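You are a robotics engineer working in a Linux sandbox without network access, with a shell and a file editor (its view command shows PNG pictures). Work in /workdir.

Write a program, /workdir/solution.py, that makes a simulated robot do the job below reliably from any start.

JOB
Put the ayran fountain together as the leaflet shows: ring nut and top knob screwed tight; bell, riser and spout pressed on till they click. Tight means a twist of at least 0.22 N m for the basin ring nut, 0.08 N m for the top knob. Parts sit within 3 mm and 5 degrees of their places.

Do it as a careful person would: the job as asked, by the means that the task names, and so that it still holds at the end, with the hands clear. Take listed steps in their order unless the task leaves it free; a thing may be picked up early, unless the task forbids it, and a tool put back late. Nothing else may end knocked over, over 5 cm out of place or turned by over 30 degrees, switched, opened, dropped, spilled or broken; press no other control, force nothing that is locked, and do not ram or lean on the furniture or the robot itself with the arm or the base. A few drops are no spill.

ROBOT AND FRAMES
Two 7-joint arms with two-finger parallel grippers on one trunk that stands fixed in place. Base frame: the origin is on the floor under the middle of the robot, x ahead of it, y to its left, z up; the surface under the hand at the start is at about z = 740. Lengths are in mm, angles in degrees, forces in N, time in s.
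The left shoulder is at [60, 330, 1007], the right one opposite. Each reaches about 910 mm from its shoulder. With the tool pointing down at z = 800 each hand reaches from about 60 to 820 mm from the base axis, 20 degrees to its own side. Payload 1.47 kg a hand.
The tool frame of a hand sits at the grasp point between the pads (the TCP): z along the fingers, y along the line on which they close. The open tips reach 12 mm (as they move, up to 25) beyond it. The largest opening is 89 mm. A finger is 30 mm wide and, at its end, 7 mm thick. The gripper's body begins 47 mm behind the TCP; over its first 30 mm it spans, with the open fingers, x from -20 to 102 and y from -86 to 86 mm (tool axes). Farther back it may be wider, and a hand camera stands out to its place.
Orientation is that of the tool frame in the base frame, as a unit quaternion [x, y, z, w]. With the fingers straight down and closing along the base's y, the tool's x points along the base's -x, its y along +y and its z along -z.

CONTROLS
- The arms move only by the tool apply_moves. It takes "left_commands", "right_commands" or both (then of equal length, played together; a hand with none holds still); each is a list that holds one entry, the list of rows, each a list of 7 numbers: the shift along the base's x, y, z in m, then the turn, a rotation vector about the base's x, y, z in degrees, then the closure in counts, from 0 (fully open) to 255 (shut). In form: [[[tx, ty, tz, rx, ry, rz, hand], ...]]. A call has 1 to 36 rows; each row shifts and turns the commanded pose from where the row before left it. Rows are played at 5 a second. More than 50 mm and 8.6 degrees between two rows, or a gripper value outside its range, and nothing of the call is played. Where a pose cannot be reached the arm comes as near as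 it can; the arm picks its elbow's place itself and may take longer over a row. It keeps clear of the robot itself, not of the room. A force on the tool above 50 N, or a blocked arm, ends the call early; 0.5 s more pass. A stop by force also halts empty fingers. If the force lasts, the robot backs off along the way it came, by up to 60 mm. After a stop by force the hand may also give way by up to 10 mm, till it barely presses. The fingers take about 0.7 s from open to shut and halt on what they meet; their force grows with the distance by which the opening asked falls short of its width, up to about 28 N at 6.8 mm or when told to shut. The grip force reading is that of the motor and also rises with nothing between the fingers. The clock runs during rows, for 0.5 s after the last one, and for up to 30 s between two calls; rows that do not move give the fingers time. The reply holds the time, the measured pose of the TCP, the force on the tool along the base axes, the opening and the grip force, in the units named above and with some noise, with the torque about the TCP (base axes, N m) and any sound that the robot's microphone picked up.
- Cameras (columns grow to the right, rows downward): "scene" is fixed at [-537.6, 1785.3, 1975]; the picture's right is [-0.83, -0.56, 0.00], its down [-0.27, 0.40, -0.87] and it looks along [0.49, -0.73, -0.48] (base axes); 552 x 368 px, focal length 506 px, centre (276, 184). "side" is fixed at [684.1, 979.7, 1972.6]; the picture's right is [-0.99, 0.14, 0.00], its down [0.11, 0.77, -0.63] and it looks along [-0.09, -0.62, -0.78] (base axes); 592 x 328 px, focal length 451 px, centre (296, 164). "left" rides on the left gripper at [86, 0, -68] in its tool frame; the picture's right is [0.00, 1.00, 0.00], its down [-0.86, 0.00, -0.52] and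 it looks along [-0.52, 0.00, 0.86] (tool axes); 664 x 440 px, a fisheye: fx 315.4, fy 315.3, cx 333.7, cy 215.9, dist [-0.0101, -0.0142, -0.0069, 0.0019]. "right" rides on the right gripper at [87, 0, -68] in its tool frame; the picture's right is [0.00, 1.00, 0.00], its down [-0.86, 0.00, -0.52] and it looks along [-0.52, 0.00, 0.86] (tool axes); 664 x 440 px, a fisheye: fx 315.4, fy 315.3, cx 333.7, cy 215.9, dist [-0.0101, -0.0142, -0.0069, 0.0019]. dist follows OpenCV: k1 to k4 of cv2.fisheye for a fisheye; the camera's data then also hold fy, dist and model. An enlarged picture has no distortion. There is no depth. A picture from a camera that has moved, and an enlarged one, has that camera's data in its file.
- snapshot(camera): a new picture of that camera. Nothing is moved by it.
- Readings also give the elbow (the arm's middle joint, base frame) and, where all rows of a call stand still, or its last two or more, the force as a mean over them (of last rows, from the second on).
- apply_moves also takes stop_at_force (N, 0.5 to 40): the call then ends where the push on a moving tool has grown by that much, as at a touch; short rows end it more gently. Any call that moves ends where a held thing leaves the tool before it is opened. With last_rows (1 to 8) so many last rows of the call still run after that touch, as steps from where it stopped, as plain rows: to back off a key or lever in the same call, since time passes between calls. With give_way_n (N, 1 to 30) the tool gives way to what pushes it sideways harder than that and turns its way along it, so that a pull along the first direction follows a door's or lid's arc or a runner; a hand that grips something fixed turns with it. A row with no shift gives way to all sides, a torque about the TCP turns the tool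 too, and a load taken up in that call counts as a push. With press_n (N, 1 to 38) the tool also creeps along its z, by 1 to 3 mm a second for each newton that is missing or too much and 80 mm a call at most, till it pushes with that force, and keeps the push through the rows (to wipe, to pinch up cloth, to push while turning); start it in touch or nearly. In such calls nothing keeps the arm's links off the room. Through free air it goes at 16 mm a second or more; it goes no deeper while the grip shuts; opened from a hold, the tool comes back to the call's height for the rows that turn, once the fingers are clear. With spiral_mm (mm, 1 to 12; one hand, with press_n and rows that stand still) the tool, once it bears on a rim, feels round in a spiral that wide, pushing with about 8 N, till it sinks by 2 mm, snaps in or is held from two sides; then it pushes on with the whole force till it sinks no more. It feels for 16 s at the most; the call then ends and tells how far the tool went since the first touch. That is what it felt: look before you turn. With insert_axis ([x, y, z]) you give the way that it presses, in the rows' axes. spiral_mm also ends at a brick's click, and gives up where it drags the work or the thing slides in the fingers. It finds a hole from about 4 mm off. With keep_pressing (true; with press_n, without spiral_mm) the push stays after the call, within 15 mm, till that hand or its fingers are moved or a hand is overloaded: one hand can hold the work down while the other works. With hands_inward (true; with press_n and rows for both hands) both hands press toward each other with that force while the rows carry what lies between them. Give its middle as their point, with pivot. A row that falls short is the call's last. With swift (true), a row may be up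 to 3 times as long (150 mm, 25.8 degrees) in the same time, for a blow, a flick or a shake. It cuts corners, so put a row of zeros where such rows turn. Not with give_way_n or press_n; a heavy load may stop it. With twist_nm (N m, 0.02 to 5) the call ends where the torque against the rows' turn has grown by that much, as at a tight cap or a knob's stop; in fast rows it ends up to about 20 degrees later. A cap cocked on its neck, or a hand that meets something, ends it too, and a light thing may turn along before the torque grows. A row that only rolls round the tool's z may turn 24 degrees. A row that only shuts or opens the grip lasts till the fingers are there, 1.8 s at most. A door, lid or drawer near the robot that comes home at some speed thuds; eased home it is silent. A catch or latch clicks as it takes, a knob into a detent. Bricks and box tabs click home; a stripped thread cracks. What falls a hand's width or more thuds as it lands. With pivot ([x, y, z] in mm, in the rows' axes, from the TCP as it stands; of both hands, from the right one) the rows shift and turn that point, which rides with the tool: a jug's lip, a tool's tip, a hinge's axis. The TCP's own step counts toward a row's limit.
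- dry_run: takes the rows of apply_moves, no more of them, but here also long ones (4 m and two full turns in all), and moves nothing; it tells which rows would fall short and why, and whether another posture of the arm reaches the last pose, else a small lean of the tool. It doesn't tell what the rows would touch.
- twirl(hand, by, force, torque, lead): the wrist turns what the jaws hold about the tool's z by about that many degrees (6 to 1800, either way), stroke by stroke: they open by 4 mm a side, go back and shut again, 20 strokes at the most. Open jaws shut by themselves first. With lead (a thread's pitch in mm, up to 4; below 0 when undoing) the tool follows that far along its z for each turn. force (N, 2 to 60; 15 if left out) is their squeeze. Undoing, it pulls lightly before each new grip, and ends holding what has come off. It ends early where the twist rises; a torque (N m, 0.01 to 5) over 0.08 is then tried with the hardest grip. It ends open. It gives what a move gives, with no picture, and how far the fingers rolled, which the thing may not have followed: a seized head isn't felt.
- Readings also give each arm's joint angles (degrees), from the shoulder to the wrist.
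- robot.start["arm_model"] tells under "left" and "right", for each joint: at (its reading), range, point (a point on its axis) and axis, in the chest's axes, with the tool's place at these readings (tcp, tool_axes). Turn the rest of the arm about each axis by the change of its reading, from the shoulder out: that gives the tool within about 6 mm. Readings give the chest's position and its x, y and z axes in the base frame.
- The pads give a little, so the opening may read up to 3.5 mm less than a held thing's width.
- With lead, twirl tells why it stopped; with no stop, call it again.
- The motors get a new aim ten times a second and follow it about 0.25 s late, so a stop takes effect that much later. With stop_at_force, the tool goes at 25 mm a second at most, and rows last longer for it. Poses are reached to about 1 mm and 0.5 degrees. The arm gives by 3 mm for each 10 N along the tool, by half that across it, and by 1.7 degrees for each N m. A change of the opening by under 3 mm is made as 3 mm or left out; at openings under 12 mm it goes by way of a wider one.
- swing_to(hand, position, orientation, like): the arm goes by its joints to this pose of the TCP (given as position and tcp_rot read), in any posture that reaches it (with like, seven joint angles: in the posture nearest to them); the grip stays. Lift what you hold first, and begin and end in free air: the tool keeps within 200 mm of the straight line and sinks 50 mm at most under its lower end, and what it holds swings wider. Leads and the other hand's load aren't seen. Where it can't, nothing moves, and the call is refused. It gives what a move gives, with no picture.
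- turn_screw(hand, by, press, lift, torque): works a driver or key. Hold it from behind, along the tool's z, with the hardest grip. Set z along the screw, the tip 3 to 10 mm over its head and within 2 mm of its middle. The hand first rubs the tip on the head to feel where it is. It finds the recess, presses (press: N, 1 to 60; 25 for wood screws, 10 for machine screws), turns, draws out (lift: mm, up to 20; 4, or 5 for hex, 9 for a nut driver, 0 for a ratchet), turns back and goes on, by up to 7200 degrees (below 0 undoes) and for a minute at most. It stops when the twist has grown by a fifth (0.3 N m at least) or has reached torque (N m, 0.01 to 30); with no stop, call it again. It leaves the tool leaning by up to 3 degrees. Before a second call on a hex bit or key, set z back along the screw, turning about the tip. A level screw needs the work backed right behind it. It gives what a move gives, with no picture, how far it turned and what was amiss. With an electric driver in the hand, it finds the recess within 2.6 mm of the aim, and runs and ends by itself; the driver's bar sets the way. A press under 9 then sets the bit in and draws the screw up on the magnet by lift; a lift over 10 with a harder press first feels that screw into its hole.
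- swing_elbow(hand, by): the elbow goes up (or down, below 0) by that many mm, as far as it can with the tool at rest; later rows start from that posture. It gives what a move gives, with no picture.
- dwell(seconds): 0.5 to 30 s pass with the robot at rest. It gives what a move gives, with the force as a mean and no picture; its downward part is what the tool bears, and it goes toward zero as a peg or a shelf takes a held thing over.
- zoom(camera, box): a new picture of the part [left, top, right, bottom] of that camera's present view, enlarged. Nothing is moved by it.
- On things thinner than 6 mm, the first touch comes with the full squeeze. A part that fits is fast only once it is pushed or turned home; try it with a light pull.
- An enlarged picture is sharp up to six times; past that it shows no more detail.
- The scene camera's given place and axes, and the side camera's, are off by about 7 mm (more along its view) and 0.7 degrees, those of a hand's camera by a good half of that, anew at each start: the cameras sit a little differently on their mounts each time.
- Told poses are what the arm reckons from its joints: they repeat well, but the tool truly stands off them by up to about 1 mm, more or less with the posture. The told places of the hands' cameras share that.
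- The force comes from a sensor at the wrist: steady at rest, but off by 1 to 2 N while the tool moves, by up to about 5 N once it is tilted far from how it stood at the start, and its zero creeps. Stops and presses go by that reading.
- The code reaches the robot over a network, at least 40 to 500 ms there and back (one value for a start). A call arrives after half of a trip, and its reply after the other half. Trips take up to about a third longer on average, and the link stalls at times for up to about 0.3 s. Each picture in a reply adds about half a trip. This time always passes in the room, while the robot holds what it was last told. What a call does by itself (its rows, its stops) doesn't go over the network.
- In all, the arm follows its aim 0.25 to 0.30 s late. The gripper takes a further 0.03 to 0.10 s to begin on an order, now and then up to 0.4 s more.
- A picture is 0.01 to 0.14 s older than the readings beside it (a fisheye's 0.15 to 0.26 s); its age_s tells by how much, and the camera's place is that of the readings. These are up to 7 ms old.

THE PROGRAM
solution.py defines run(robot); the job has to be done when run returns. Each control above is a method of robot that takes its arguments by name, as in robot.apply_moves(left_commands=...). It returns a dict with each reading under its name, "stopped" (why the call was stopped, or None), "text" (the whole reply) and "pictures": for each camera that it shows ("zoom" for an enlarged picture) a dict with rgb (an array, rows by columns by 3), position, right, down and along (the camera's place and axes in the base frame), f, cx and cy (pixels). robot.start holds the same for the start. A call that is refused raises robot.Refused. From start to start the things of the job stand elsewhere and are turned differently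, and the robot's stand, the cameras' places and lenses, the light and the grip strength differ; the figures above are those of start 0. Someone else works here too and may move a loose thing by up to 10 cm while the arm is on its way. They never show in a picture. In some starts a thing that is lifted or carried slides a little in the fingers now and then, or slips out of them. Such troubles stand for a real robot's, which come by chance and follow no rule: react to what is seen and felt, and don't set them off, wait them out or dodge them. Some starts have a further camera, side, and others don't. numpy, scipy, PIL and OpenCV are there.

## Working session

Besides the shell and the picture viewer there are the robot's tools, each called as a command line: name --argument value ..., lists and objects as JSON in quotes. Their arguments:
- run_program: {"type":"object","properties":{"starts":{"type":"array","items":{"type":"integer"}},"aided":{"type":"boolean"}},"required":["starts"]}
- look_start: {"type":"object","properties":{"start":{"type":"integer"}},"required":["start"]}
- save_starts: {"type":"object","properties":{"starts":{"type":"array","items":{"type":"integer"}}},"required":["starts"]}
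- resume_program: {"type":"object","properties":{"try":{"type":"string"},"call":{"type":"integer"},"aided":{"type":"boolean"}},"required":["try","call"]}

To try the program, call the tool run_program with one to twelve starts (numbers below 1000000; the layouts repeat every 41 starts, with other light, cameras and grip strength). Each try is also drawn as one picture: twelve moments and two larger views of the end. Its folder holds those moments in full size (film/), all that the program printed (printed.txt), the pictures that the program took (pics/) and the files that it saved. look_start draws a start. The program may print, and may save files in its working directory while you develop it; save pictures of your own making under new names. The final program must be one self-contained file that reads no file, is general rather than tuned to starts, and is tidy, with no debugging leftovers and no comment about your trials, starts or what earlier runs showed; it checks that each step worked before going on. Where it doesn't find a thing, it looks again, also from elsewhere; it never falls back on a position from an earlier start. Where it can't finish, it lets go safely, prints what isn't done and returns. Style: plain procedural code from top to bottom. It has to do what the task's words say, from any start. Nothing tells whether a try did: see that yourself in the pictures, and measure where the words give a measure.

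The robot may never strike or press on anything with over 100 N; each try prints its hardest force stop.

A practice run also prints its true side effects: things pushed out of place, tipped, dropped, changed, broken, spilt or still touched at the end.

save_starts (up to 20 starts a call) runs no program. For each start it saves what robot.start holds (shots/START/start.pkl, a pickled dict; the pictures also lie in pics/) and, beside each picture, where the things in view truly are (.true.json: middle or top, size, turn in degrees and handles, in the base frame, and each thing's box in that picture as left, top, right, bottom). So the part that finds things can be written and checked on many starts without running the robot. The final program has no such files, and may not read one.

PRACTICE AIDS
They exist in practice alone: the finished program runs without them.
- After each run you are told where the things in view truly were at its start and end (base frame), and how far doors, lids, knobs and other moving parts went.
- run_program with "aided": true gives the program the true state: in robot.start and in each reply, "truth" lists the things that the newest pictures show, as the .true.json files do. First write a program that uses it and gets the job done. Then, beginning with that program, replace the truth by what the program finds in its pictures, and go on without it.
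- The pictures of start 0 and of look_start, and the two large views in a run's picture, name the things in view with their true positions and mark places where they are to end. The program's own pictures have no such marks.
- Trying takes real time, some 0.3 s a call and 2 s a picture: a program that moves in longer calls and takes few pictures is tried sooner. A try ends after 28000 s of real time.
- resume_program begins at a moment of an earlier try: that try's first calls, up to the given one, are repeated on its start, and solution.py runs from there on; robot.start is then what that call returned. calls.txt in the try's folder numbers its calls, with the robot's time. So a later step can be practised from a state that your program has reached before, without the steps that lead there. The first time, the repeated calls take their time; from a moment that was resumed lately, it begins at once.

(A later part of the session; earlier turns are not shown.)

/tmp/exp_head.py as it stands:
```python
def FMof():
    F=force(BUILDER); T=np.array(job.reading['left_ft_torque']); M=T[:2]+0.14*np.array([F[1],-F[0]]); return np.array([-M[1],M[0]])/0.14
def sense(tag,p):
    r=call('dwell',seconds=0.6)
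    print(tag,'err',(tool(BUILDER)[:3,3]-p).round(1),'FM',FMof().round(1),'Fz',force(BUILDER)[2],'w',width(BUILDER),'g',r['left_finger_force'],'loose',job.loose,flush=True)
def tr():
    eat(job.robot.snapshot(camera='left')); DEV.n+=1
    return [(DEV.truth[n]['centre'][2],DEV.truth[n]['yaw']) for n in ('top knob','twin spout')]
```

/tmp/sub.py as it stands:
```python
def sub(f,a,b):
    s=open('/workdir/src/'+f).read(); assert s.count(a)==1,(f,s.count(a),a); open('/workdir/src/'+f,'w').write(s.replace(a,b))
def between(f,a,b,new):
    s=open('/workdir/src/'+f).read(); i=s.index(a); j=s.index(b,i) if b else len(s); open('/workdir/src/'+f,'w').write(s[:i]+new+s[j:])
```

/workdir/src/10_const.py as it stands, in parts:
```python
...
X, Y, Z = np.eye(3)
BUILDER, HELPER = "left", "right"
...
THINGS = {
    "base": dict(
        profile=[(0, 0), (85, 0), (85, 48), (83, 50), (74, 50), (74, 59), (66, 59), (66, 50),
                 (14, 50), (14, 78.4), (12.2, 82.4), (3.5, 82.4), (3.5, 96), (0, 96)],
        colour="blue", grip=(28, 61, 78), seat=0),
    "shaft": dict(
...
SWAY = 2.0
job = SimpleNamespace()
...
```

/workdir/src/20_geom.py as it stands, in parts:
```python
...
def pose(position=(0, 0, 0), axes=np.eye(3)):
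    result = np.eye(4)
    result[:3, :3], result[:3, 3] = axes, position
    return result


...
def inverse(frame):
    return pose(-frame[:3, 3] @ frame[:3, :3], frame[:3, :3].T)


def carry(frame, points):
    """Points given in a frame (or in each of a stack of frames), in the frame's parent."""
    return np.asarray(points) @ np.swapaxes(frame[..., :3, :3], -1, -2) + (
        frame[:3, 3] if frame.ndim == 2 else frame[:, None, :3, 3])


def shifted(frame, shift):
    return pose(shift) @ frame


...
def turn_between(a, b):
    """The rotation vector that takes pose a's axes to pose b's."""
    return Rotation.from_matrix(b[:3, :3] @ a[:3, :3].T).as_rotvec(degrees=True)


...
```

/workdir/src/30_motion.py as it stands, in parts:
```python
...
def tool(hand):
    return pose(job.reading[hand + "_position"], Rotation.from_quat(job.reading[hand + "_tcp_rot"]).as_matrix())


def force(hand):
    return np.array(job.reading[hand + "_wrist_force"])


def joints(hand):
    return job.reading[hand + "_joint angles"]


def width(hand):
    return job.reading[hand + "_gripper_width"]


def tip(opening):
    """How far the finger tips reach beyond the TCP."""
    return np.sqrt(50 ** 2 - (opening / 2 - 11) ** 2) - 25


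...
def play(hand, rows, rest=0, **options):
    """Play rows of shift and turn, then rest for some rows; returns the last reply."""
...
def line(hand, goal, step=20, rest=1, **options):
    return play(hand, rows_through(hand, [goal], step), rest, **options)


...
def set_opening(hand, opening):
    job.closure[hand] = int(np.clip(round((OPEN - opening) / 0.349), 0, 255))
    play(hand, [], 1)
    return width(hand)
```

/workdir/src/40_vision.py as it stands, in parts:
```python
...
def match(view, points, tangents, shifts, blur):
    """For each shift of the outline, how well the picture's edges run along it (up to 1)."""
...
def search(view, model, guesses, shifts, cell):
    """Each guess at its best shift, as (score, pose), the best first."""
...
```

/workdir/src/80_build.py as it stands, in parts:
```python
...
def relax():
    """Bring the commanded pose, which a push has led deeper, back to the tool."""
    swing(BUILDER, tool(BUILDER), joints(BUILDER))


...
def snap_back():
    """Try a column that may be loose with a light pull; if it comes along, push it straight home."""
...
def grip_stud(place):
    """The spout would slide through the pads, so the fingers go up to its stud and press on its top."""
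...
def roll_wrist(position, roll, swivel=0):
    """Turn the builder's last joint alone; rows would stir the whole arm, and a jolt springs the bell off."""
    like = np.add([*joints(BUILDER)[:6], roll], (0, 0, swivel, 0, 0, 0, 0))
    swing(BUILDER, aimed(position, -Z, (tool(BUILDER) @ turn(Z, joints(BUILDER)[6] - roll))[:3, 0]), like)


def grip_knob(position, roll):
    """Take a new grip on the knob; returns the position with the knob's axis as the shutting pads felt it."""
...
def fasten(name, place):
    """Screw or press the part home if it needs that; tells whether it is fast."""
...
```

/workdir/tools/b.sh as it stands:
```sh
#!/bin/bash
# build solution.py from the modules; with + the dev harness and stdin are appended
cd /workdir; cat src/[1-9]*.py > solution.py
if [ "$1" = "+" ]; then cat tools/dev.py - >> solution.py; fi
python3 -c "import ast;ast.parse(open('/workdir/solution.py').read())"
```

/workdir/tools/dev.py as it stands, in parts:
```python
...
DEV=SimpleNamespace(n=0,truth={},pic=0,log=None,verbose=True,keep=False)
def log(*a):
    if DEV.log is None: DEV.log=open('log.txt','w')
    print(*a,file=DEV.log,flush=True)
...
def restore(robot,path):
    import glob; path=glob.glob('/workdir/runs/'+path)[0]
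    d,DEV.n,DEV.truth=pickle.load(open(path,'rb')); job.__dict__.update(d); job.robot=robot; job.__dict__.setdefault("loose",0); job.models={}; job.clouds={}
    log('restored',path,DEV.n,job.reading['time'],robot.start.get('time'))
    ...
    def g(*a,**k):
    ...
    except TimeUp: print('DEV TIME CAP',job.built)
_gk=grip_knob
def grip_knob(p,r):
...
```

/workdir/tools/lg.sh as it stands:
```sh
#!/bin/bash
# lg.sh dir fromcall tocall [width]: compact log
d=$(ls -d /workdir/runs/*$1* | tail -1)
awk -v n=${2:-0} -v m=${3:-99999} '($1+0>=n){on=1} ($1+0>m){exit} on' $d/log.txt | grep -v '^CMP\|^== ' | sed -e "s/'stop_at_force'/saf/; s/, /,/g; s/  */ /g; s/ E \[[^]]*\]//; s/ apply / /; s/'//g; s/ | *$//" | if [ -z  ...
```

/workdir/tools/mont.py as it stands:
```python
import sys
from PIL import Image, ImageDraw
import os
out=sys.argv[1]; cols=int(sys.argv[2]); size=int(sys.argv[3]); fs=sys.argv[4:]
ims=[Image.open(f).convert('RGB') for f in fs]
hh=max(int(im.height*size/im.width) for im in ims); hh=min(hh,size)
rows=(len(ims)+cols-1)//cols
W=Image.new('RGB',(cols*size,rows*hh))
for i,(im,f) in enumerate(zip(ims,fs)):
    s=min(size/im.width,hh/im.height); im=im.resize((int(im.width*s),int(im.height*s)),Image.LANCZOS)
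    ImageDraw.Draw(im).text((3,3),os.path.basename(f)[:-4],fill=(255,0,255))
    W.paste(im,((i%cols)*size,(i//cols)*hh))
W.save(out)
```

```bash
cd /workdir
head -8 runs/045_start115/printed.txt; python3 - <<'E'
import re,numpy as np
L=open('/workdir/runs/045_start115/log.txt').read().split('\n')
seq=[];on=False
for l in L:
    if l.startswith('>> snap_back'): on=True; seq=[]; print('\n'+l); continue
    m=re.match(r"(\d+) t(\d+) (\w+) l (.*?)\[([-\d., ]+)\] F \[([-\d., ]+)\] T \[([-\d., ]+)\] w ([\d.]+) g ([\d.]+)",l)
    if not m: continue
    P=np.array(eval('['+m[5]+']'));F=np.array(eval('['+m[6]+']'));T=np.array(eval('['+m[7]+']'))
    h=re.search('heard: (.*)',l)
    if on:
        print('(%.1f %.1f %.1f|%.0f)'%(P[0]-619.65,P[1]-64.5,P[2]-983.5,F[2])+('<'+h[1]+'>' if h else '')+('STOP' if 'stopped' in l else ''),end=' ')
        if m[3]=='swing': on=False
    elif h: print('\n  call',m[1],m[3],'w',m[8],'g',m[9],h[1],end='')
E
```

```text
close (0, -0.5) err [ 0.5 -1.1  0.1] FM [-0.5 -0.3] Fz 0.9 w 22.8 g 0.1 loose 0
   stroke err [ 0.1 -0.3 -0.1] FM [0.1 1.2] Fz 1.1 w 22.8 g 0.1 loose 0
    [(971.0, 164.0), (943.0, 158.0)]
close (0, -0.5) err [ 0.2 -0.6  0.4] FM [2.1 1.5] Fz 0.5 w 23.2 g 1.1 loose 0
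   stroke err [ 0.6 -0.5  0.4] FM [0.2 1.6] Fz 0.9 w 22.8 g 0.3 loose 0
    [(971.0, 111.0), (943.0, 158.0)]
close (0.7, 0) err [ 1.  -0.4 -0.2] FM [0.6 0.2] Fz 0.7 w 22.8 g 1.5 loose 0
   stroke err [ 0.5  0.  -0.1] FM [-0.   0.2] Fz 1.2 w 22.4 g 1.1 loose 0

  call 386 swing w 22.8 g 0.6 pop
>> snap_back call 391
(0.1 0.3 6.1|-3) (-0.5 -0.2 4.9|-3) (0.2 -0.8 3.2|-3) (-0.1 -0.1 1.6|-2) (-0.0 -0.1 1.5|0) (0.1 -0.5 1.8|4) (0.5 -0.4 1.8|5) (-0.2 -0.3 1.8|7) (-0.4 -0.3 1.7|8) (0.6 -0.9 1.6|11) (0.1 -0.5 1.5|12) (0.2 -0.5 1.5|14) (0.2 -0.6 1.4|15) (-0.1 -0.6 1.2|16) (0.4 -0.8 -0.3|16) (0.1 -0.2 -2.0|17)<snap> (0.1 -0.1 -1.9|1) 
  call 413 swing w 22.8 g 0.9 pop
>> snap_back call 418
(0.2 0.0 5.8|-3) (0.8 -0.6 4.7|-3) (1.0 -0.9 3.5|-3) (1.0 -0.2 1.9|-3) (1.1 -0.3 1.7|2) (1.1 -0.3 1.6|4) (0.6 -0.7 1.6|5) (0.9 -0.3 1.5|8) (1.1 -0.7 1.5|9) (0.6 -0.3 1.4|11) (1.5 -0.3 1.4|12) (1.1 -0.5 1.4|15) (1.6 -1.4 1.3|15) (1.1 -0.8 1.1|17) (0.2 -0.3 -3.1|14) (0.2 -0.1 -3.1|16) (0.2 -0.1 -3.1|17) (0.2 -0.3 -4.8|17) (0.6 -0.3 -5.0|19) (0.5 -0.4 -5.0|20) (0.5 -0.5 -5.1|22) (0.6 -0.4 -5.2|24) (0.4 -0.3 -5.3|25) (0.6 -0.7 -5.5|27) (0.6 -0.5 -5.5|28) (0.6 -0.4 -5.6|29) (0.8 -0.6 -5.6|32) (0.6 -0.5 -5.6|34) (0.8 -0.4 -5.7|35) (0.6 -0.6 -5.7|37) (0.6 -0.6 -5.7|38) (0.6 -0.6 -5.6|2) 
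>> snap_back call 460
(0.1 0.0 6.2|-3) (0.2 0.0 5.2|-3) (-0.4 -0.8 3.1|-3) (-0.0 -0.7 2.1|-2) (-0.0 -0.7 1.9|2) (0.1 -0.2 1.9|4) (0.1 -0.4 1.9|5) (0.1 0.1 1.7|8) (0.5 -0.2 1.7|8) (0.2 -0.4 1.7|11) (0.1 -0.7 1.6|12) (0.6 -0.2 1.5|14) (0.4 -0.2 1.5|16) (0.2 -0.6 -0.3|16) (0.2 -0.6 -0.3|17) (0.1 -0.5 -3.0|16) (-0.1 -0.4 -3.0|18) (-0.1 -0.4 -3.0|19) (-0.2 -0.4 -3.3|21) (-0.4 -0.3 -4.3|21) (-0.2 -0.3 -5.3|21) (0.1 -0.2 -7.1|22) (0.1 -0.2 -7.1|24) (0.1 -0.3 -7.1|24) (0.1 -0.3 -7.1|27) (0.1 -0.3 -7.1|28) (0.2 -0.3 -7.2|30) (0.1 -0.2 -7.2|31) (0.1 -0.2 -7.2|34) (0.1 -0.2 -7.2|35) (0.1 -0.2 -7.3|37) (-0.0 -0.2 -7.2|1) 
>> snap_back call 502
(0.5 0.5 7.3|-3) (0.1 -0.9 5.3|-3) (0.1 -0.8 3.9|-3) (0.6 0.5 2.8|-3) (1.0 -0.2 1.7|-1) (0.1 -0.1 1.5|2) (0.2 -0.2 1.4|4) (0.6 -0.4 1.4|6) (0.6 -0.3 1.4|7) (0.9 -0.5 1.4|10) (0.6 -0.7 1.4|11) (0.6 -0.1 1.4|12) (1.1 -0.5 1.3|14) (1.0 -0.6 1.2|15) (0.1 -0.3 -0.8|16)<snap> (-0.1 -0.2 -0.8|-0) 
  call 521 apply w 22.8 g 2.2 pop
>> snap_back call 528
(0.4 -0.3 6.2|-3) (0.5 -0.2 4.7|-3) (0.4 -0.1 3.4|-3) (0.8 -0.2 1.9|-3) (1.0 -0.4 1.6|2) (0.6 -0.5 1.6|4) (0.9 -0.5 1.6|5) (0.8 -0.1 1.5|8) (0.6 -0.7 1.5|9) (1.1 -0.5 1.5|11) (1.8 -0.6 1.4|12) (1.1 -0.4 1.5|14) (0.8 -0.2 1.5|16) (1.1 -0.3 0.9|17) (1.1 -0.3 -0.7|17)<snap> (0.9 -0.2 -0.6|1) 
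  call 547 apply w 22.8 g 2.2 pop
>> snap_back call 554
(0.1 -0.6 6.0|-3) (-0.1 -0.4 4.6|-3) (0.4 -0.7 2.4|-3) (-0.4 -1.2 2.0|-2) (-0.4 -1.2 1.8|2) (-0.4 -1.2 1.8|4) (-0.1 -1.0 1.8|6) (-0.4 -0.8 1.7|7) (0.5 -1.2 1.6|10) (0.1 -1.6 1.5|10) (-0.0 -0.7 1.6|12) (-0.0 -1.2 1.6|14) (0.4 -0.8 1.5|15) (-0.0 -1.3 0.3|16)<snap> (-0.1 -1.2 0.4|1) 
  call 572 apply w 22.8 g 2.5 pop
>> snap_back call 579
(-0.0 0.1 5.8|-3) (-0.0 0.2 4.6|-3) (0.8 -0.7 3.1|-3) (0.8 -1.0 1.8|-2) (0.5 0.0 1.4|-0) (0.5 0.0 1.4|3) (0.6 -0.2 1.3|5) (0.4 -0.4 1.3|7) (0.6 -0.2 1.3|9) (0.1 -0.1 1.2|10) (0.4 -0.8 0.9|13) (0.6 -0.4 0.9|14) (0.8 -0.3 0.8|15) (0.9 -0.3 0.7|17) (-0.0 -0.1 -3.5|14) (0.2 -0.1 -3.6|16) (-0.0 -0.2 -4.2|17) (-0.0 -0.1 -4.3|18) (-0.0 -0.3 -4.3|20) (-0.0 -0.2 -4.3|22) (-0.1 0.0 -4.3|23) (-0.1 0.0 -4.4|25) (-0.1 0.0 -4.4|26) (-0.0 -0.1 -4.4|29) (0.1 -0.3 -4.4|30) (0.1 0.0 -4.5|32) (-0.0 -0.1 -4.5|33) (-0.2 0.1 -4.5|35) (-0.0 -0.5 -4.6|37) (0.1 -0.2 -4.6|39) (-0.0 -0.1 -4.5|1) 
>> snap_back call 620
(0.1 -0.3 5.8|-3) (0.4 -0.2 4.5|-3) (0.1 -0.1 3.2|-3) (0.1 -0.8 1.8|-2) (0.1 -1.0 1.7|2) (0.1 -1.0 1.7|4) (0.9 -1.1 1.7|4) (1.0 -0.8 1.6|7) (-0.1 -0.3 1.7|8) (-0.0 -0.5 1.6|11) (0.1 -0.8 1.6|12) (0.4 -1.2 1.3|14) (0.9 -0.7 1.1|15) (0.6 -0.9 0.9|16) (0.5 -0.8 -0.7|16)<snap> (0.4 -0.9 -0.7|2) 
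  call 641 swing w 22.8 g 0.9 pop
>> snap_back call 646
(0.1 -0.4 1.9|0)STOP (0.1 -0.3 1.9|-0) 
```

```bash
cd /workdir
cat > /tmp/idle.py <<'E'
import re,glob,sys,numpy as np
X=[];Y=[]
for d in sorted(glob.glob('runs/041*')):
    L=open(d+'/log.txt').read().split('\n'); on=False; g={}
    for l in L:
        if l.startswith('>> screw_knob'): on=True
        if l.startswith('>> check_seat'): on=False
        m=re.match(r"(\d+) t(\d+) (\w+) l (.*?)\[([-\d., ]+)\] F \[([-\d., ]+)\] T \[([-\d., ]+)\] w ([\d.]+) g ([\d.]+) J \[([-\d., ]+)\]",l)
        if not(m and on): continue
        J=np.array(eval('['+m[10]+']')); F=np.array(eval('['+m[6]+']')); T=np.array(eval('['+m[7]+']'))
        if float(m[8])>30:
            g.setdefault(int(round(J[6]/30)*30),[]).append(F[:2]+np.cross([0,0,1],T)[:2]/0.14)
            X.append(F[:2]); Y.append(np.cross([0,0,1],T)[:2])
    if g: print(d[5:],' '.join('%d:%s±%.2f'%(k,np.mean(v,0).round(2),np.std(v,0).max()) for k,v in sorted(g.items())))
X=np.ravel(X);Y=np.ravel(Y);print(X@Y/(X@X))
E
python3 /tmp/idle.py; tools/lg.sh 041_start84 55 72 170; tools/lg.sh 041_start84 108 116 170; grep -n -B12 'missed' runs/041_start47/log.txt | sed 's/ J \[.*//' | cut -c1-170
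```

```text
041_start115 -150:[ 0.17 -0.02]±0.10 0:[0.09 0.03]±0.15 60:[ 0.17 -0.02]±0.08 120:[ 0.21 -0.02]±0.07 150:[ 0.18 -0.  ]±0.08
041_start47 -150:[-0.06  0.03]±0.05 0:[-0.1   0.06]±0.00 60:[-0.1  -0.06]±0.03 150:[-0.06  0.01]±0.04
041_start50 -150:[-0.12 -0.06]±0.05 0:[-0.11  0.04]±0.00 60:[-0.05 -0.01]±0.02 150:[-0.13 -0.05]±0.05
041_start54 -150:[-0.09 -0.11]±0.06 0:[-0.17 -0.06]±0.00 60:[-0.15 -0.1 ]±0.08 150:[-0.12 -0.08]±0.06
041_start57 -150:[ 0.05 -0.03]±0.07 0:[ 0.11 -0.16]±0.00 60:[-0.05  0.01]±0.02 150:[ 0.06 -0.01]±0.05
041_start61 -150:[0.05 0.09]±0.06 0:[0.1  0.09]±0.00 60:[0.08 0.12]±0.03 150:[0.05 0.04]±0.06
041_start67 -150:[-0.04  0.03]±0.04 0:[-0.09  0.  ]±0.00 60:[-0.02  0.02]±0.05 150:[-0.06  0.03]±0.04
041_start70 -150:[-0.14 -0.06]±0.05 0:[-0.14 -0.06]±0.00 60:[-0.17 -0.05]±0.02 150:[-0.16 -0.07]±0.05
041_start81 -150:[ 0.03 -0.07]±0.04 0:[-0.09 -0.03]±0.00 60:[-0.06 -0.04]±0.01 150:[-0.02 -0.04]±0.05
-0.14244395673303023
55 t99 r 8 [382.2,91.7,838.3] F [-0.5,0.3,0.1] T [-0.06,-0.08,-0.01] w 44.7 g 0.0 | head pan,tilt: [2.9,49.9]
>> relocate knob call 55
>> pick left knob True call 55
56 t103 r 12 [382.4,91.8,1069.7] F [-0.7,0.1,0.0] T [-0.01,-0.11,-0.01] w 44.7 g 0.0 | head pan,tilt: [2.9,49.9]
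57 t106 swing r {to: [300.0,-390.0,1080.0]} [300.0,-390.3,1080.5] F [-0.4,0.3,0.1] T [-0.05,-0.06,-0.01] w 44.7 g 0.1 | head pan,tilt: [2.9,49.9]
58 t107 l 1 [300.0,390.1,1080.0] F [0.1,-0.1,-0.4] T [0.01,0.02,0.01] w 43.3 g 0.1 | head pan,tilt: [2.9,49.9]
59 t110 swing l {to: [580.0,330.0,1080.0]} [578.9,330.5,1080.2] F [-0.1,-0.4,-0.1] T [0.05,-0.02,0.0] w 43.3 g 0.1 | head pan,tilt: [2.9,49.9]
60 t115 l 15 [504.4,131.3,826.1] F [-0.4,-0.1,0.1] T [0.01,-0.06,0.01] w 43.3 g 0.1 | head pan,tilt: [2.9,49.9]
61 FIT look_closely [knob] 0.31 at [506.2 133.9 740.4] moved [3. 2.4 0.3] [-0. -0. -0.]
62 t116 l 1 [504.4,131.3,826.2] F [-0.5,-0.1,-0.1] T [0.01,-0.07,0.01] w 43.3 g 0.0 | head pan,tilt: [2.9,49.9]
63 t118 l 4 [506.4,133.6,794.8] F [-0.3,-0.2,-0.7] T [0.03,-0.04,0.01] w 43.3 g 0.0 | head pan,tilt: [2.9,49.9]
64 t120 l {saf: 6} 7 [506.7,133.6,766.2] F [-0.4,-0.2,-0.5] T [0.03,-0.06,0.01] w 43.3 g 0.1 | head pan,tilt: [2.9,49.9]
65 t121 l 1 [506.7,133.7,766.2] F [-0.3,0.0,-0.5] T [0.02,-0.05,0.01] w 27.3 g 27.8 | head pan,tilt: [2.9,49.9]
66 t123 l 3 [506.7,133.6,766.2] F [-0.4,-0.1,-0.5] T [0.02,-0.06,0.01] w 27.3 g 27.7 | head pan,tilt: [2.9,49.9]
67 t124 l 1 [506.7,133.6,766.3] F [-0.3,-0.2,-0.5] T [0.03,-0.04,0.01] w 42.8 g 0.0 | head pan,tilt: [2.9,49.9]
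68 t126 l 5 [505.7,133.8,827.0] F [-0.4,0.1,-0.4] T [-0.01,-0.05,0.0] w 42.8 g 0.0 | head pan,tilt: [2.9,49.9]
!! pick Trouble the fingers missed the knob
>> free_hands call 68
69 t129 l 12 [505.8,133.9,1069.9] F [-0.2,0.1,-0.4] T [-0.02,-0.03,0.0] w 42.8 g 0.1 | head pan,tilt: [2.9,49.9]
70 t131 swing l {to: [300.0,390.0,1080.0]} [299.8,389.7,1080.2] F [-0.2,-0.1,-0.4] T [0.01,-0.04,0.0] w 42.8 g 0.1 | head pan,tilt: [2.9,49.9]
71 t132 l 1 [299.7,389.8,1080.1] F [-0.3,-0.2,-0.4] T [0.02,-0.04,0.0] w 88.8 g 0.0 | head pan,tilt: [2.9,49.9]
72 t135 r 1 [299.9,-389.8,1080.6] F [-0.6,0.4,-0.2] T [-0.05,-0.11,0.0] w 88.8 g 0.0 | head pan,tilt: [2.9,49.9]
>> survey call 72
108 t194 r 4 [505.5,136.9,795.8] F [-0.7,0.3,-0.1] T [-0.05,-0.11,-0.02] w 42.4 g 0.0 | head pan,tilt: [2.9,49.9]
109 t196 r {saf: 6} 7 [505.5,137.0,767.2] F [-0.6,0.5,-0.2] T [-0.07,-0.09,-0.01] w 42.4 g 0.1 | head pan,tilt: [2.9,49.9]
110 t197 r 1 [505.5,137.1,767.2] F [-0.5,0.4,0.0] T [-0.08,-0.09,-0.01] w 28.8 g 28.1 | head pan,tilt: [2.9,49.9]
111 t198 r 3 [505.5,137.2,767.2] F [-0.5,0.4,-0.2] T [-0.08,-0.1,-0.01] w 28.8 g 28.0 | head pan,tilt: [2.9,49.9]
112 t200 r 1 [505.5,137.2,767.2] F [-0.5,0.6,-0.3] T [-0.09,-0.07,-0.01] w 42.8 g 0.0 | head pan,tilt: [2.9,49.9]
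113 t201 r 5 [505.6,136.8,828.4] F [-0.2,0.5,-0.2] T [-0.07,-0.04,-0.02] w 42.8 g 0.1 | head pan,tilt: [2.9,49.9]
!! pick Trouble the fingers missed the knob
>> free_hands call 113
114 t202 l 1 [300.1,389.8,1080.2] F [-0.2,-0.2,-0.6] T [0.03,-0.03,0.01] w 88.8 g 0.0 | head pan,tilt: [2.9,49.9]
115 t206 r 12 [495.2,126.5,1069.7] F [-0.5,0.3,-0.3] T [-0.04,-0.08,-0.02] w 42.8 g 0.1 | head pan,tilt: [2.9,49.9]
116 t208 swing r {to: [300.0,-390.0,1080.0]} [300.0,-389.9,1080.0] F [-0.4,0.6,0.0] T [-0.09,-0.06,-0.02] w 42.8 g 0.1 | head pan,tilt: [2.9,49.9]
47-31 t47 apply l  1 [572.6, 141.1, 1068.3] F [0.3, 0.3, 0.2] T [-0.03, 0.05, -0.01] w 62.7 g 0.1
48-32 t52 apply l  23 [508.7, 62.1, 826.4] F [0.1, -0.1, 0.1] T [0.02, 0.02, 0.01] w 62.7 g 0.1
49-33 FIT look_closely ['ring nut'] 0.84 at [498.4  66.9 739.3] moved [-0.2 -0.8 -0.7] [-0. -0.  0.]
50-34 t53 apply l  1 [508.7, 62.1, 826.4] F [0.2, -0.1, 0.1] T [0.01, 0.02, 0.01] w 62.7 g 0.1
51-35 t54 apply l  4 [507.5, 61.2, 793.8] F [-0.1, -0.1, 0.0] T [0.02, -0.01, 0.01] w 62.7 g 0.0
52-36 t56 apply l  3 [507.5, 61.1, 794.0] F [0.1, -0.1, -0.1] T [0.02, 0.01, 0.01] w 62.7 g 0.1
53-37 t57 apply l  3 [508.7, 61.0, 794.9] F [0.1, -0.1, -0.1] T [0.02, 0.01, 0.01] w 62.7 g 0.1
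54-38 t59 apply l {'stop_at_force': 6} 7 [508.8, 61.2, 766.4] F [-0.1, -0.1, -0.2] T [0.01, -0.01, 0.01] w 62.7 g 0.1
55-39 t60 apply l  1 [508.7, 61.2, 766.4] F [-0.1, -0.2, 0.0] T [0.03, -0.02, 0.01] w 0.0 g 22.6
56-40 t61 apply l  3 [508.7, 61.2, 766.4] F [0.0, -0.2, 0.1] T [0.04, 0.01, 0.01] w 0.0 g 22.8
57-41 t62 apply l  1 [508.7, 61.2, 766.4] F [0.0, -0.1, 0.0] T [0.02, 0.0, 0.01] w 63.2 g 0.1
58-42 t64 apply l  5 [508.4, 61.2, 826.7] F [0.0, 0.0, -0.3] T [0.01, 0.01, 0.0] w 63.2 g 0.1
59:!! pick Trouble the fingers missed the ring nut
```

```bash
cd /workdir && grep 'FIT.*knob\|CMP knob' runs/041_start84/log.txt | head -16 | cut -c1-140; python3 tools/mont.py /tmp/m.png 4 330 $(for n in $(grep 'FIT.*knob' runs/041_start84/log.txt | head -12 | cut -d' ' -f1); do ls runs/041_start84/o_$(printf %03d $n)_*.jpg | tail -1; done)
```

```text
19 FIT scan ['knob'] 0.13 at [501.2 129.2 740. ] moved [-13.   -3.2 -11.3] [ 123.6   -7.8 -123.6]
34 FIT scan ['knob'] 0.35 at [503.2 131.5 740. ] moved [-12.    0.2 -11.3] [ 123.6   -7.8 -123.6]
38 FIT scan ['knob'] 0.29 at [499.7 139.1 740. ] moved [-11.    1.2 -11.3] [ 123.6   -7.8 -123.6]
CMP knob [503. 131. 740.] yaw -0.0 None
61 FIT look_closely ['knob'] 0.31 at [506.2 133.9 740.4] moved [3.  2.4 0.3] [-0. -0. -0.]
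83 FIT scan ['knob'] 0.21 at [501.8 130.8 740. ] moved [-11.7  -2.4 -11.3] [ 123.6   -7.8 -123.6]
97 FIT scan ['knob'] 0.36 at [489.6 131.9 751.3] moved [-20.9  -5.3   0. ] [   0.     0.  -159.1]
101 FIT scan ['knob'] 0.33 at [498.5 138.6 740. ] moved [-11.5   1.1 -11.3] [ 123.6   -7.8 -123.6]
CMP knob [490. 132. 751.] yaw 13.7 None
106 FIT look_closely ['knob'] 0.40 at [491.8 135.1 751.5] moved [2.2 3.2 0.2] [ 0.  -0.  -5.1]
128 FIT scan ['knob'] 0.35 at [498.1 130.  740. ] moved [-12.8   0.1 -11.3] [ 123.6   -7.8 -123.6]
143 FIT scan ['knob'] 0.53 at [498.8 122.1 751.2] moved [-12.9  -5.8  -0.1] [ -0.   -0.  -67.4]
147 FIT scan ['knob'] 0.34 at [494.1 133.9 740. ] moved [-12.6   0.7 -11.3] [ 123.6   -7.8 -123.6]
CMP knob [499. 122. 751.] yaw -74.6 None
152 FIT look_closely ['knob'] 0.78 at [498.7 122.4 751.5] moved [-0.1  0.3  0.3] [ 0.  0. -0.]
160 FIT look_in_hand ['knob'] 0.71 at [351.4 207.7 790.6] moved [-0.1 -0.2 -0.3] [0.  0.1 0.4]
```

View /tmp/m.png

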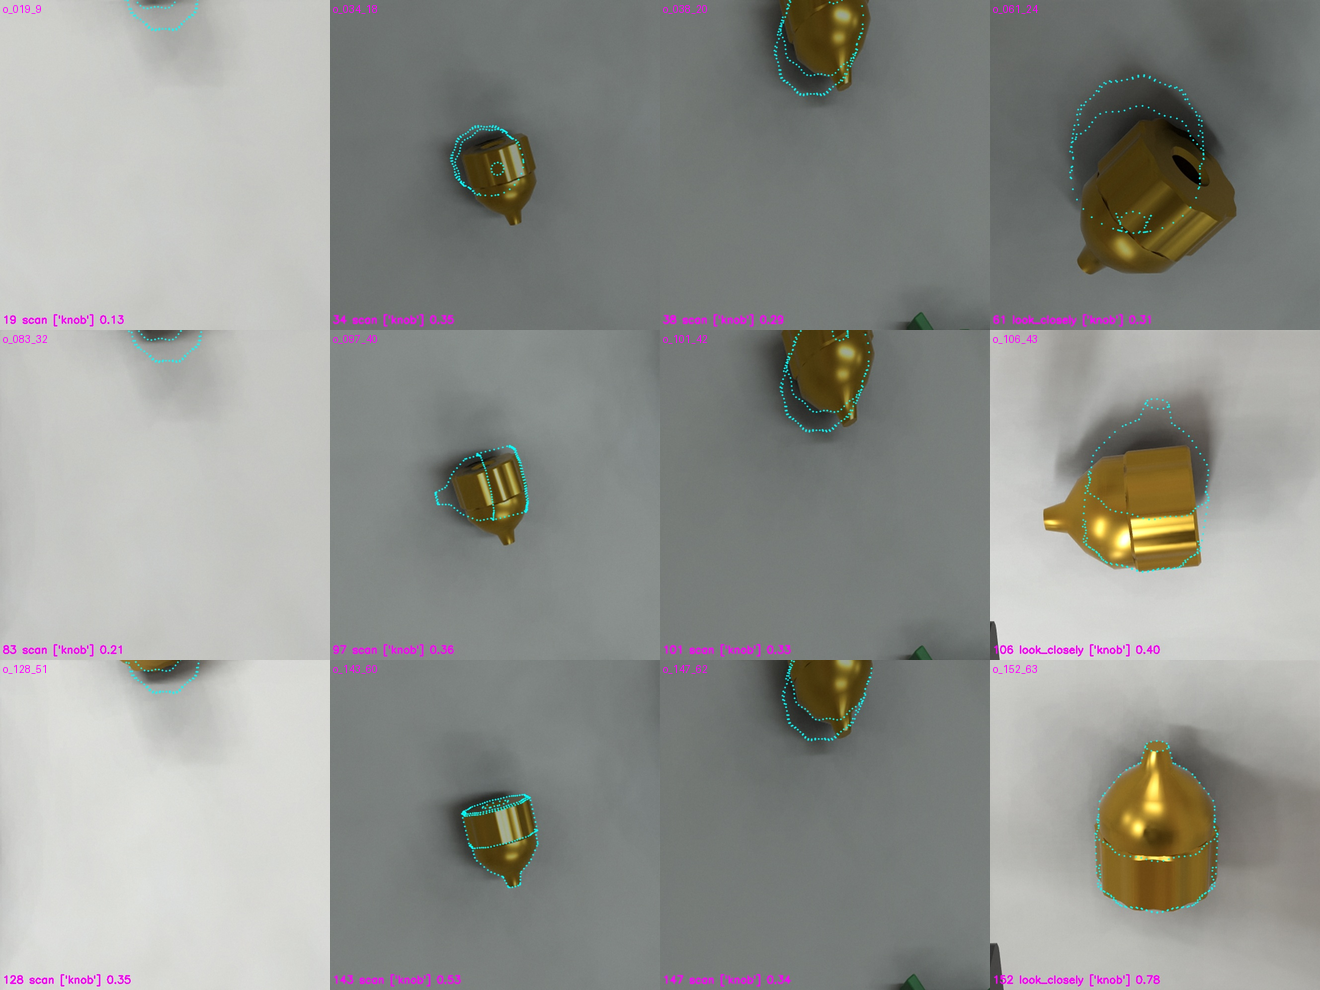

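```bash
cd /workdir && cat /tmp/sub.py && cat /tmp/bv.py && python3 - <<'E'
exec(open('/tmp/sub.py').read())
between('80_build.py','def snap_back():','def grip_stud(','''def snap_back():
    """Try a column that may be loose with a light pull; if it comes along, push it straight home."""
    start, idle = tool(BUILDER), force(BUILDER)
    line(BUILDER, shifted(start, 7 * Z), step=1, rest=2, stop_at_force=6.5)
    job.loose = int(tool(BUILDER)[2, 3] > start[2, 3] + 1)
    for _ in range(45):
        push = force(BUILDER) - idle
        if not job.loose or push[2] > 33:
            break
        sideways = 0.7 * ((start - tool(BUILDER))[:3, 3] + push / SWAY)[:2]
        play(BUILDER, [[*sideways / 1000, -0.0015, *0.5 * turn_between(tool(BUILDER), start)]], 3)
    relax()


''')
between('80_build.py','def grip_knob(','def fasten(','''def side_push():
    """The level force on the builder's tool, reckoned from the torque at its wrist, which reads far steadier."""
    return force(BUILDER) * (1, 1, 0) + np.cross(Z, job.reading[BUILDER + "_ft_torque"]) / 0.142


def felt_axis(position, idle):
    """The position, moved toward where the pads feel the knob."""
    closing = tool(BUILDER)[:3, 1]
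    push = (side_push() - idle) @ closing
    offset = (tool(BUILDER)[:3, 3] - position) @ closing + push / 5
    return position + 0.7 * offset * closing * (abs(push) > 0.3 and not job.loose)


def touch_knob(position, roll):
    """Shut the fingers lightly on the knob, anew if they push it aside; returns its axis and the idle side push."""
    thickness = THINGS["knob"]["grip"][0]
    for attempt in range(8):
        if width(BUILDER) < thickness + 4:
            set_opening(BUILDER, thickness + 9)
        roll_wrist(position, roll, 8 * (-1) ** attempt * (attempt > 0))
        if attempt < 6 and abs(carry(inverse(tool(BUILDER)), position)[1]) > 0.35 + 0.05 * attempt:
            continue
        idle = side_push()
        set_opening(BUILDER, thickness - 1)
        position = felt_axis(position, idle)
        if np.linalg.norm(side_push() - idle) < 1.2:
            break
    return position, idle


def screw_knob(place):
    """Run the knob down its thread with a light grip, which lets it centre itself, then twist it tight."""
    thickness = THINGS["knob"]["grip"][0]
    position = carry(place, Z * (6.5 + tip(thickness)))
    position = touch_knob(position, 60)[0]
    for count, strokes in enumerate((8, 2, 3, 3, 3)):
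        for _ in range(strokes):
            position, idle = touch_knob(position, 150)
            if count > 1:
                set_opening(BUILDER, 0)
            for roll in (60, -40, -150):
                roll_wrist(position, roll)
                position = felt_axis(position, idle)
        for _ in range(6):
            position = touch_knob(position, 0)[0]
            set_opening(BUILDER, 0)
            if job.loose:
                snap_back()
                continue
            twisted = play(BUILDER, [[0, 0, 0, 0, 0, -4]] * 8, twist_nm=THINGS["knob"]["thread"][1])
            if not job.loose:
                break
        if not job.loose and "torque grew" in twisted["text"]:
            return True
    return False


''')
E
python3 - <<'E'
import re
s=open('/workdir/tools/dev.py').read()
i=s.index('_gk=grip_knob')
s=s[:i]+'''_fa=felt_axis
def felt_axis(p,idle):
    q=_fa(p,idle); log('FELT J7 %.0f'%joints(BUILDER)[6],'push',(side_push()-idle).round(1)[:2],'tool',(tool(BUILDER)[:3,3]-p).round(1)[:2],'g',job.reading['left_finger_force'],'w',width(BUILDER),'Tz',job.reading['left_ft_torque'][2],'->',q.round(2)[:2]); return q
'''
open('/workdir/tools/dev.py','w').write(s)
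E
(cat /tmp/exp_head.py; cat <<'E'
_tk=touch_knob
def touch_knob(p,r):
    log('TRUTH',tr()); return _tk(p,r)
def run(robot):
    restore(robot,'041_start115/cp_mount_knob_*.pkl'); job.reading=robot.start; DEV.n=353; DEV.cap=1e9
    job.closure[BUILDER]=255
    print(screw_knob(pose((619.5,64.4,952))),job.loose,tr())
    r=play(BUILDER,[[0,0,0,0,0,2]]*8,twist_nm=0.09); print(r['text'][-200:],r['left_ft_torque'],tr())
E
) | tools/b.sh +
```

```text
def sub(f,a,b):
    s=open('/workdir/src/'+f).read(); assert s.count(a)==1,(f,s.count(a),a); open('/workdir/src/'+f,'w').write(s.replace(a,b))
def between(f,a,b,new):
    s=open('/workdir/src/'+f).read(); i=s.index(a); j=s.index(b,i) if b else len(s); open('/workdir/src/'+f,'w').write(s[:i]+new+s[j:])
import pickle,sys,cv2,numpy as np
sys.path.insert(0,'/workdir')
import solution as S
from solution import *
job.models={};job.clouds={}
def load(p):
    d=pickle.load(open(p,'rb')); v=d['view']; v['rgb']=cv2.imdecode(d['png'],1); v['fields']={}
    v['smooth']=cv2.GaussianBlur(v['rgb'].astype(np.float32),(0,0),1.2); return d,v
def draw(view,model,frame,path):
    im=view['rgb'].copy(); p,_=outline(view,model,frame)
    for u,v in project(view,p):
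        if abs(u)<3000 and abs(v)<3000: cv2.circle(im,(int(u*16),int(v*16)),20,(0,255,255),-1,cv2.LINE_AA,4)
    cv2.imwrite(path,im[...,::-1])
```

resume_program --try "041_start115" --call 353 --aided true

```text
start 115: the program ran to its end; ended at 1004 s after 75 calls; force stops 0; side effects: af finial is still touched; picture: runs/046_start115/film.png
truly, at the start (base frame, mm): fountain base middle [619.0, 64.0, 788.0], turned 179.0 degrees; basin gasket middle [494.0, 293.0, 744.0], turned 142.0 degrees; copper basin middle [757.0, 305.0, 770.0], turned 99.0 degrees; pump impeller middle [776.0, 92.0, 749.0], turned 171.0 degrees; foam dish middle [688.0, -373.0, 756.0], turned -138.0 degrees; basin ring nut middle [475.0, -93.0, 748.0], turned -122.0 degrees; pump bell middle [481.0, -189.0, 770.0], turned -176.0 degrees; riser tube middle [581.0, -143.0, 753.0], turned -131.0 degrees; twin spout middle [781.0, -53.0, 754.0], turned 8.0 degrees; top knob middle [414.0, 2.0, 751.0], turned 117.0 degrees; tube stand middle [705.0, -175.0, 751.0], turned -90.0 degrees
truly, at the end (base frame, mm): fountain base middle [619.0, 64.0, 788.0], turned 179.0 degrees; copper basin middle [620.0, 65.0, 829.0], turned 85.0 degrees; foam dish middle [620.0, 64.0, 899.0], turned -69.0 degrees; pump bell middle [619.0, 64.0, 833.0], turned -152.0 degrees; twin spout middle [619.0, 64.0, 944.0], turned 155.0 degrees; top knob middle [619.0, 65.0, 966.0], turned -113.0 degrees; tube stand middle [705.0, -175.0, 751.0], turned -90.0 degrees; leaflet middle [977.0, -111.0, 873.0], turned -92.0 degrees
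True 0 [(966.0, -115.0), (944.0, 154.0)]
tion: [-0.0, -0.2, 1007.1]
chest axes: [[1.0, 0.0, 0.0], [0.0, 1.0, 0.0], [0.0, 0.0, 1.0]]
stopped in row 3 (left hand): the torque grew by the amount asked; the commanded pose is now the measured one [-0.14, -0.04, 0.04] [(966.0, -113.0), (944.0, 155.0)]
```

```bash
cd /workdir && grep 'FELT\|TRUTH\|twist_nm\|heard' runs/046_start115/log.txt | sed 's/ J \[.*|/|/' | cut -c1-170
```

```text
TRUTH [(972.0, -109.0), (944.0, 161.0)]
FELT J7 59 push [-0.3  0.6] tool [0.2 0.3] g 2.1 w 22.8 Tz -0.01 -> [619.4   64.57]
TRUTH [(972.0, -109.0), (944.0, 161.0)]
FELT J7 150 push [-0.   0.1] tool [ 0.1 -0.6] g 2.9 w 22.8 Tz 0.0 -> [619.4   64.57]
FELT J7 60 push [-0.6  0.3] tool [-0.3 -0.5] g 2.0 w 22.4 Tz -0.01 -> [619.44  64.5 ]
FELT J7 -40 push [-0.1  0. ] tool [-0.2 -0.1] g 2.1 w 22.4 Tz -0.01 -> [619.44  64.5 ]
FELT J7 -149 push [-0.1  0. ] tool [-0.  -0.1] g 2.8 w 22.4 Tz 0.0 -> [619.44  64.5 ]
TRUTH [(971.0, -39.0), (944.0, 161.0)]
FELT J7 150 push [-0.3 -0.2] tool [-0.1  0. ] g 0.4 w 22.8 Tz -0.01 -> [619.33  64.43]
FELT J7 61 push [-0.2 -0.2] tool [-0.   0.1] g 27.6 w 22.8 Tz 0.0 -> [619.33  64.43]
FELT J7 -39 push [ 0.2 -0.3] tool [-0.   0.3] g 27.0 w 22.8 Tz -0.01 -> [619.33  64.43]
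FELT J7 -150 push [-0.  -0.2] tool [0.5 0.2] g 26.7 w 22.8 Tz -0.01 -> [619.33  64.43]
TRUTH [(970.0, 31.0), (944.0, 161.0)]
FELT J7 149 push [-0.1 -0.1] tool [-0.1  0.4] g 2.6 w 22.8 Tz 0.0 -> [619.33  64.43]
FELT J7 61 push [-0.1 -0.2] tool [-0.   0.2] g 1.0 w 22.4 Tz 0.0 -> [619.33  64.43]
FELT J7 -40 push [-0. -0.] tool [-0.1  0.4] g 2.1 w 22.8 Tz 0.0 -> [619.33  64.43]
FELT J7 -149 push [ 0.  -0.2] tool [0.1 0.3] g 27.4 w 22.8 Tz -0.01 -> [619.33  64.43]
TRUTH [(969.0, 121.0), (944.0, 161.0)]
FELT J7 150 push [0.  0.1] tool [-0.1 -0.2] g 2.0 w 22.8 Tz 0.0 -> [619.33  64.43]
FELT J7 60 push [-0.2 -0.1] tool [-0.2 -0.2] g 1.4 w 22.4 Tz 0.0 -> [619.33  64.43]
FELT J7 -40 push [0.1 0.1] tool [-0.2  0.1] g 2.0 w 22.8 Tz 0.0 -> [619.33  64.43]
FELT J7 -150 push [-0.3 -0.1] tool [-0.3 -0. ] g 2.3 w 22.8 Tz 0.0 -> [619.33  64.43]
TRUTH [(969.0, -153.0), (944.0, 161.0)]
FELT J7 151 push [-0.3 -0.2] tool [-0.2  0.2] g 2.7 w 22.8 Tz 0.0 -> [619.22  64.37]
FELT J7 60 push [-0.1 -0.2] tool [0.1 0.2] g 2.5 w 22.8 Tz -0.01 -> [619.22  64.37]
FELT J7 -40 push [0.1 0. ] tool [-0.  0.] g 2.8 w 22.8 Tz 0.01 -> [619.22  64.37]
FELT J7 -150 push [-0.1  0.2] tool [-0.4  0. ] g 1.6 w 22.4 Tz 0.0 -> [619.22  64.37]
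TRUTH [(968.0, -75.0), (944.0, 161.0)]
FELT J7 149 push [0.1 0.1] tool [0.1 0. ] g 0.3 w 22.4 Tz 0.0 -> [619.22  64.37]
FELT J7 60 push [-0.  0.] tool [-0.  0.] g 17.9 w 22.8 Tz 0.02 -> [619.22  64.37]
FELT J7 -40 push [0.1 0.1] tool [-0.   0.2] g 17.7 w 22.8 Tz 0.01 -> [619.22  64.37]
FELT J7 -150 push [-0.1 -0.3] tool [0.2 0.2] g 17.4 w 22.8 Tz 0.01 -> [619.23  64.49]
TRUTH [(967.0, 2.0), (944.0, 161.0)]
FELT J7 150 push [-0.1 -0.2] tool [-0.3  0.4] g 1.7 w 22.8 Tz -0.01 -> [619.23  64.49]
FELT J7 60 push [0.3 0.1] tool [-0.2 -0.1] g 1.4 w 22.8 Tz 0.0 -> [619.23  64.49]
FELT J7 -40 push [ 0.  -0.1] tool [-0.3  0.2] g 27.1 w 22.8 Tz 0.01 -> [619.23  64.49]
FELT J7 -150 push [ 0.5 -0.6] tool [0.2 0.2] g 27.2 w 22.8 Tz -0.02 -> [619.23  64.56]
TRUTH [(966.0, 93.0), (944.0, 161.0)]
FELT J7 150 push [-0.2 -0.1] tool [ 0.4 -0.1] g 2.5 w 22.8 Tz -0.01 -> [619.23  64.56]
FELT J7 60 push [-0.2 -0.2] tool [0.1 0. ] g 1.8 w 22.4 Tz 0.0 -> [619.23  64.56]
FELT J7 -40 push [0.1 0.1] tool [0.1 0.2] g 1.6 w 22.8 Tz -0.02 -> [619.23  64.56]
FELT J7 -150 push [ 0.1 -0.3] tool [0.2 0.1] g 2.8 w 22.8 Tz -0.01 -> [619.23  64.62]
TRUTH [(966.0, -115.0), (944.0, 155.0)]
FELT J7 2 push [-0.2 -0.5] tool [-0.1  0.2] g 3.4 w 22.8 Tz 0.0 -> [619.23  64.61]
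425 t1002 apply l {'twist_nm': 0.12} 8 [619.1, 64.7, 983.4] F [-0.2, 0.5, 0.6] T [-0.1, -0.03, -0.05] w 22.8 g 26.7| stopped in row 2 (left hand): the torque grew by the 
427 t1004 apply l {'twist_nm': 0.09} 8 [619.1, 64.7, 983.4] F [-0.2, 0.7, 0.4] T [-0.14, -0.04, 0.04] w 22.8 g 25.7| stopped in row 3 (left hand): the torque grew by the 
```

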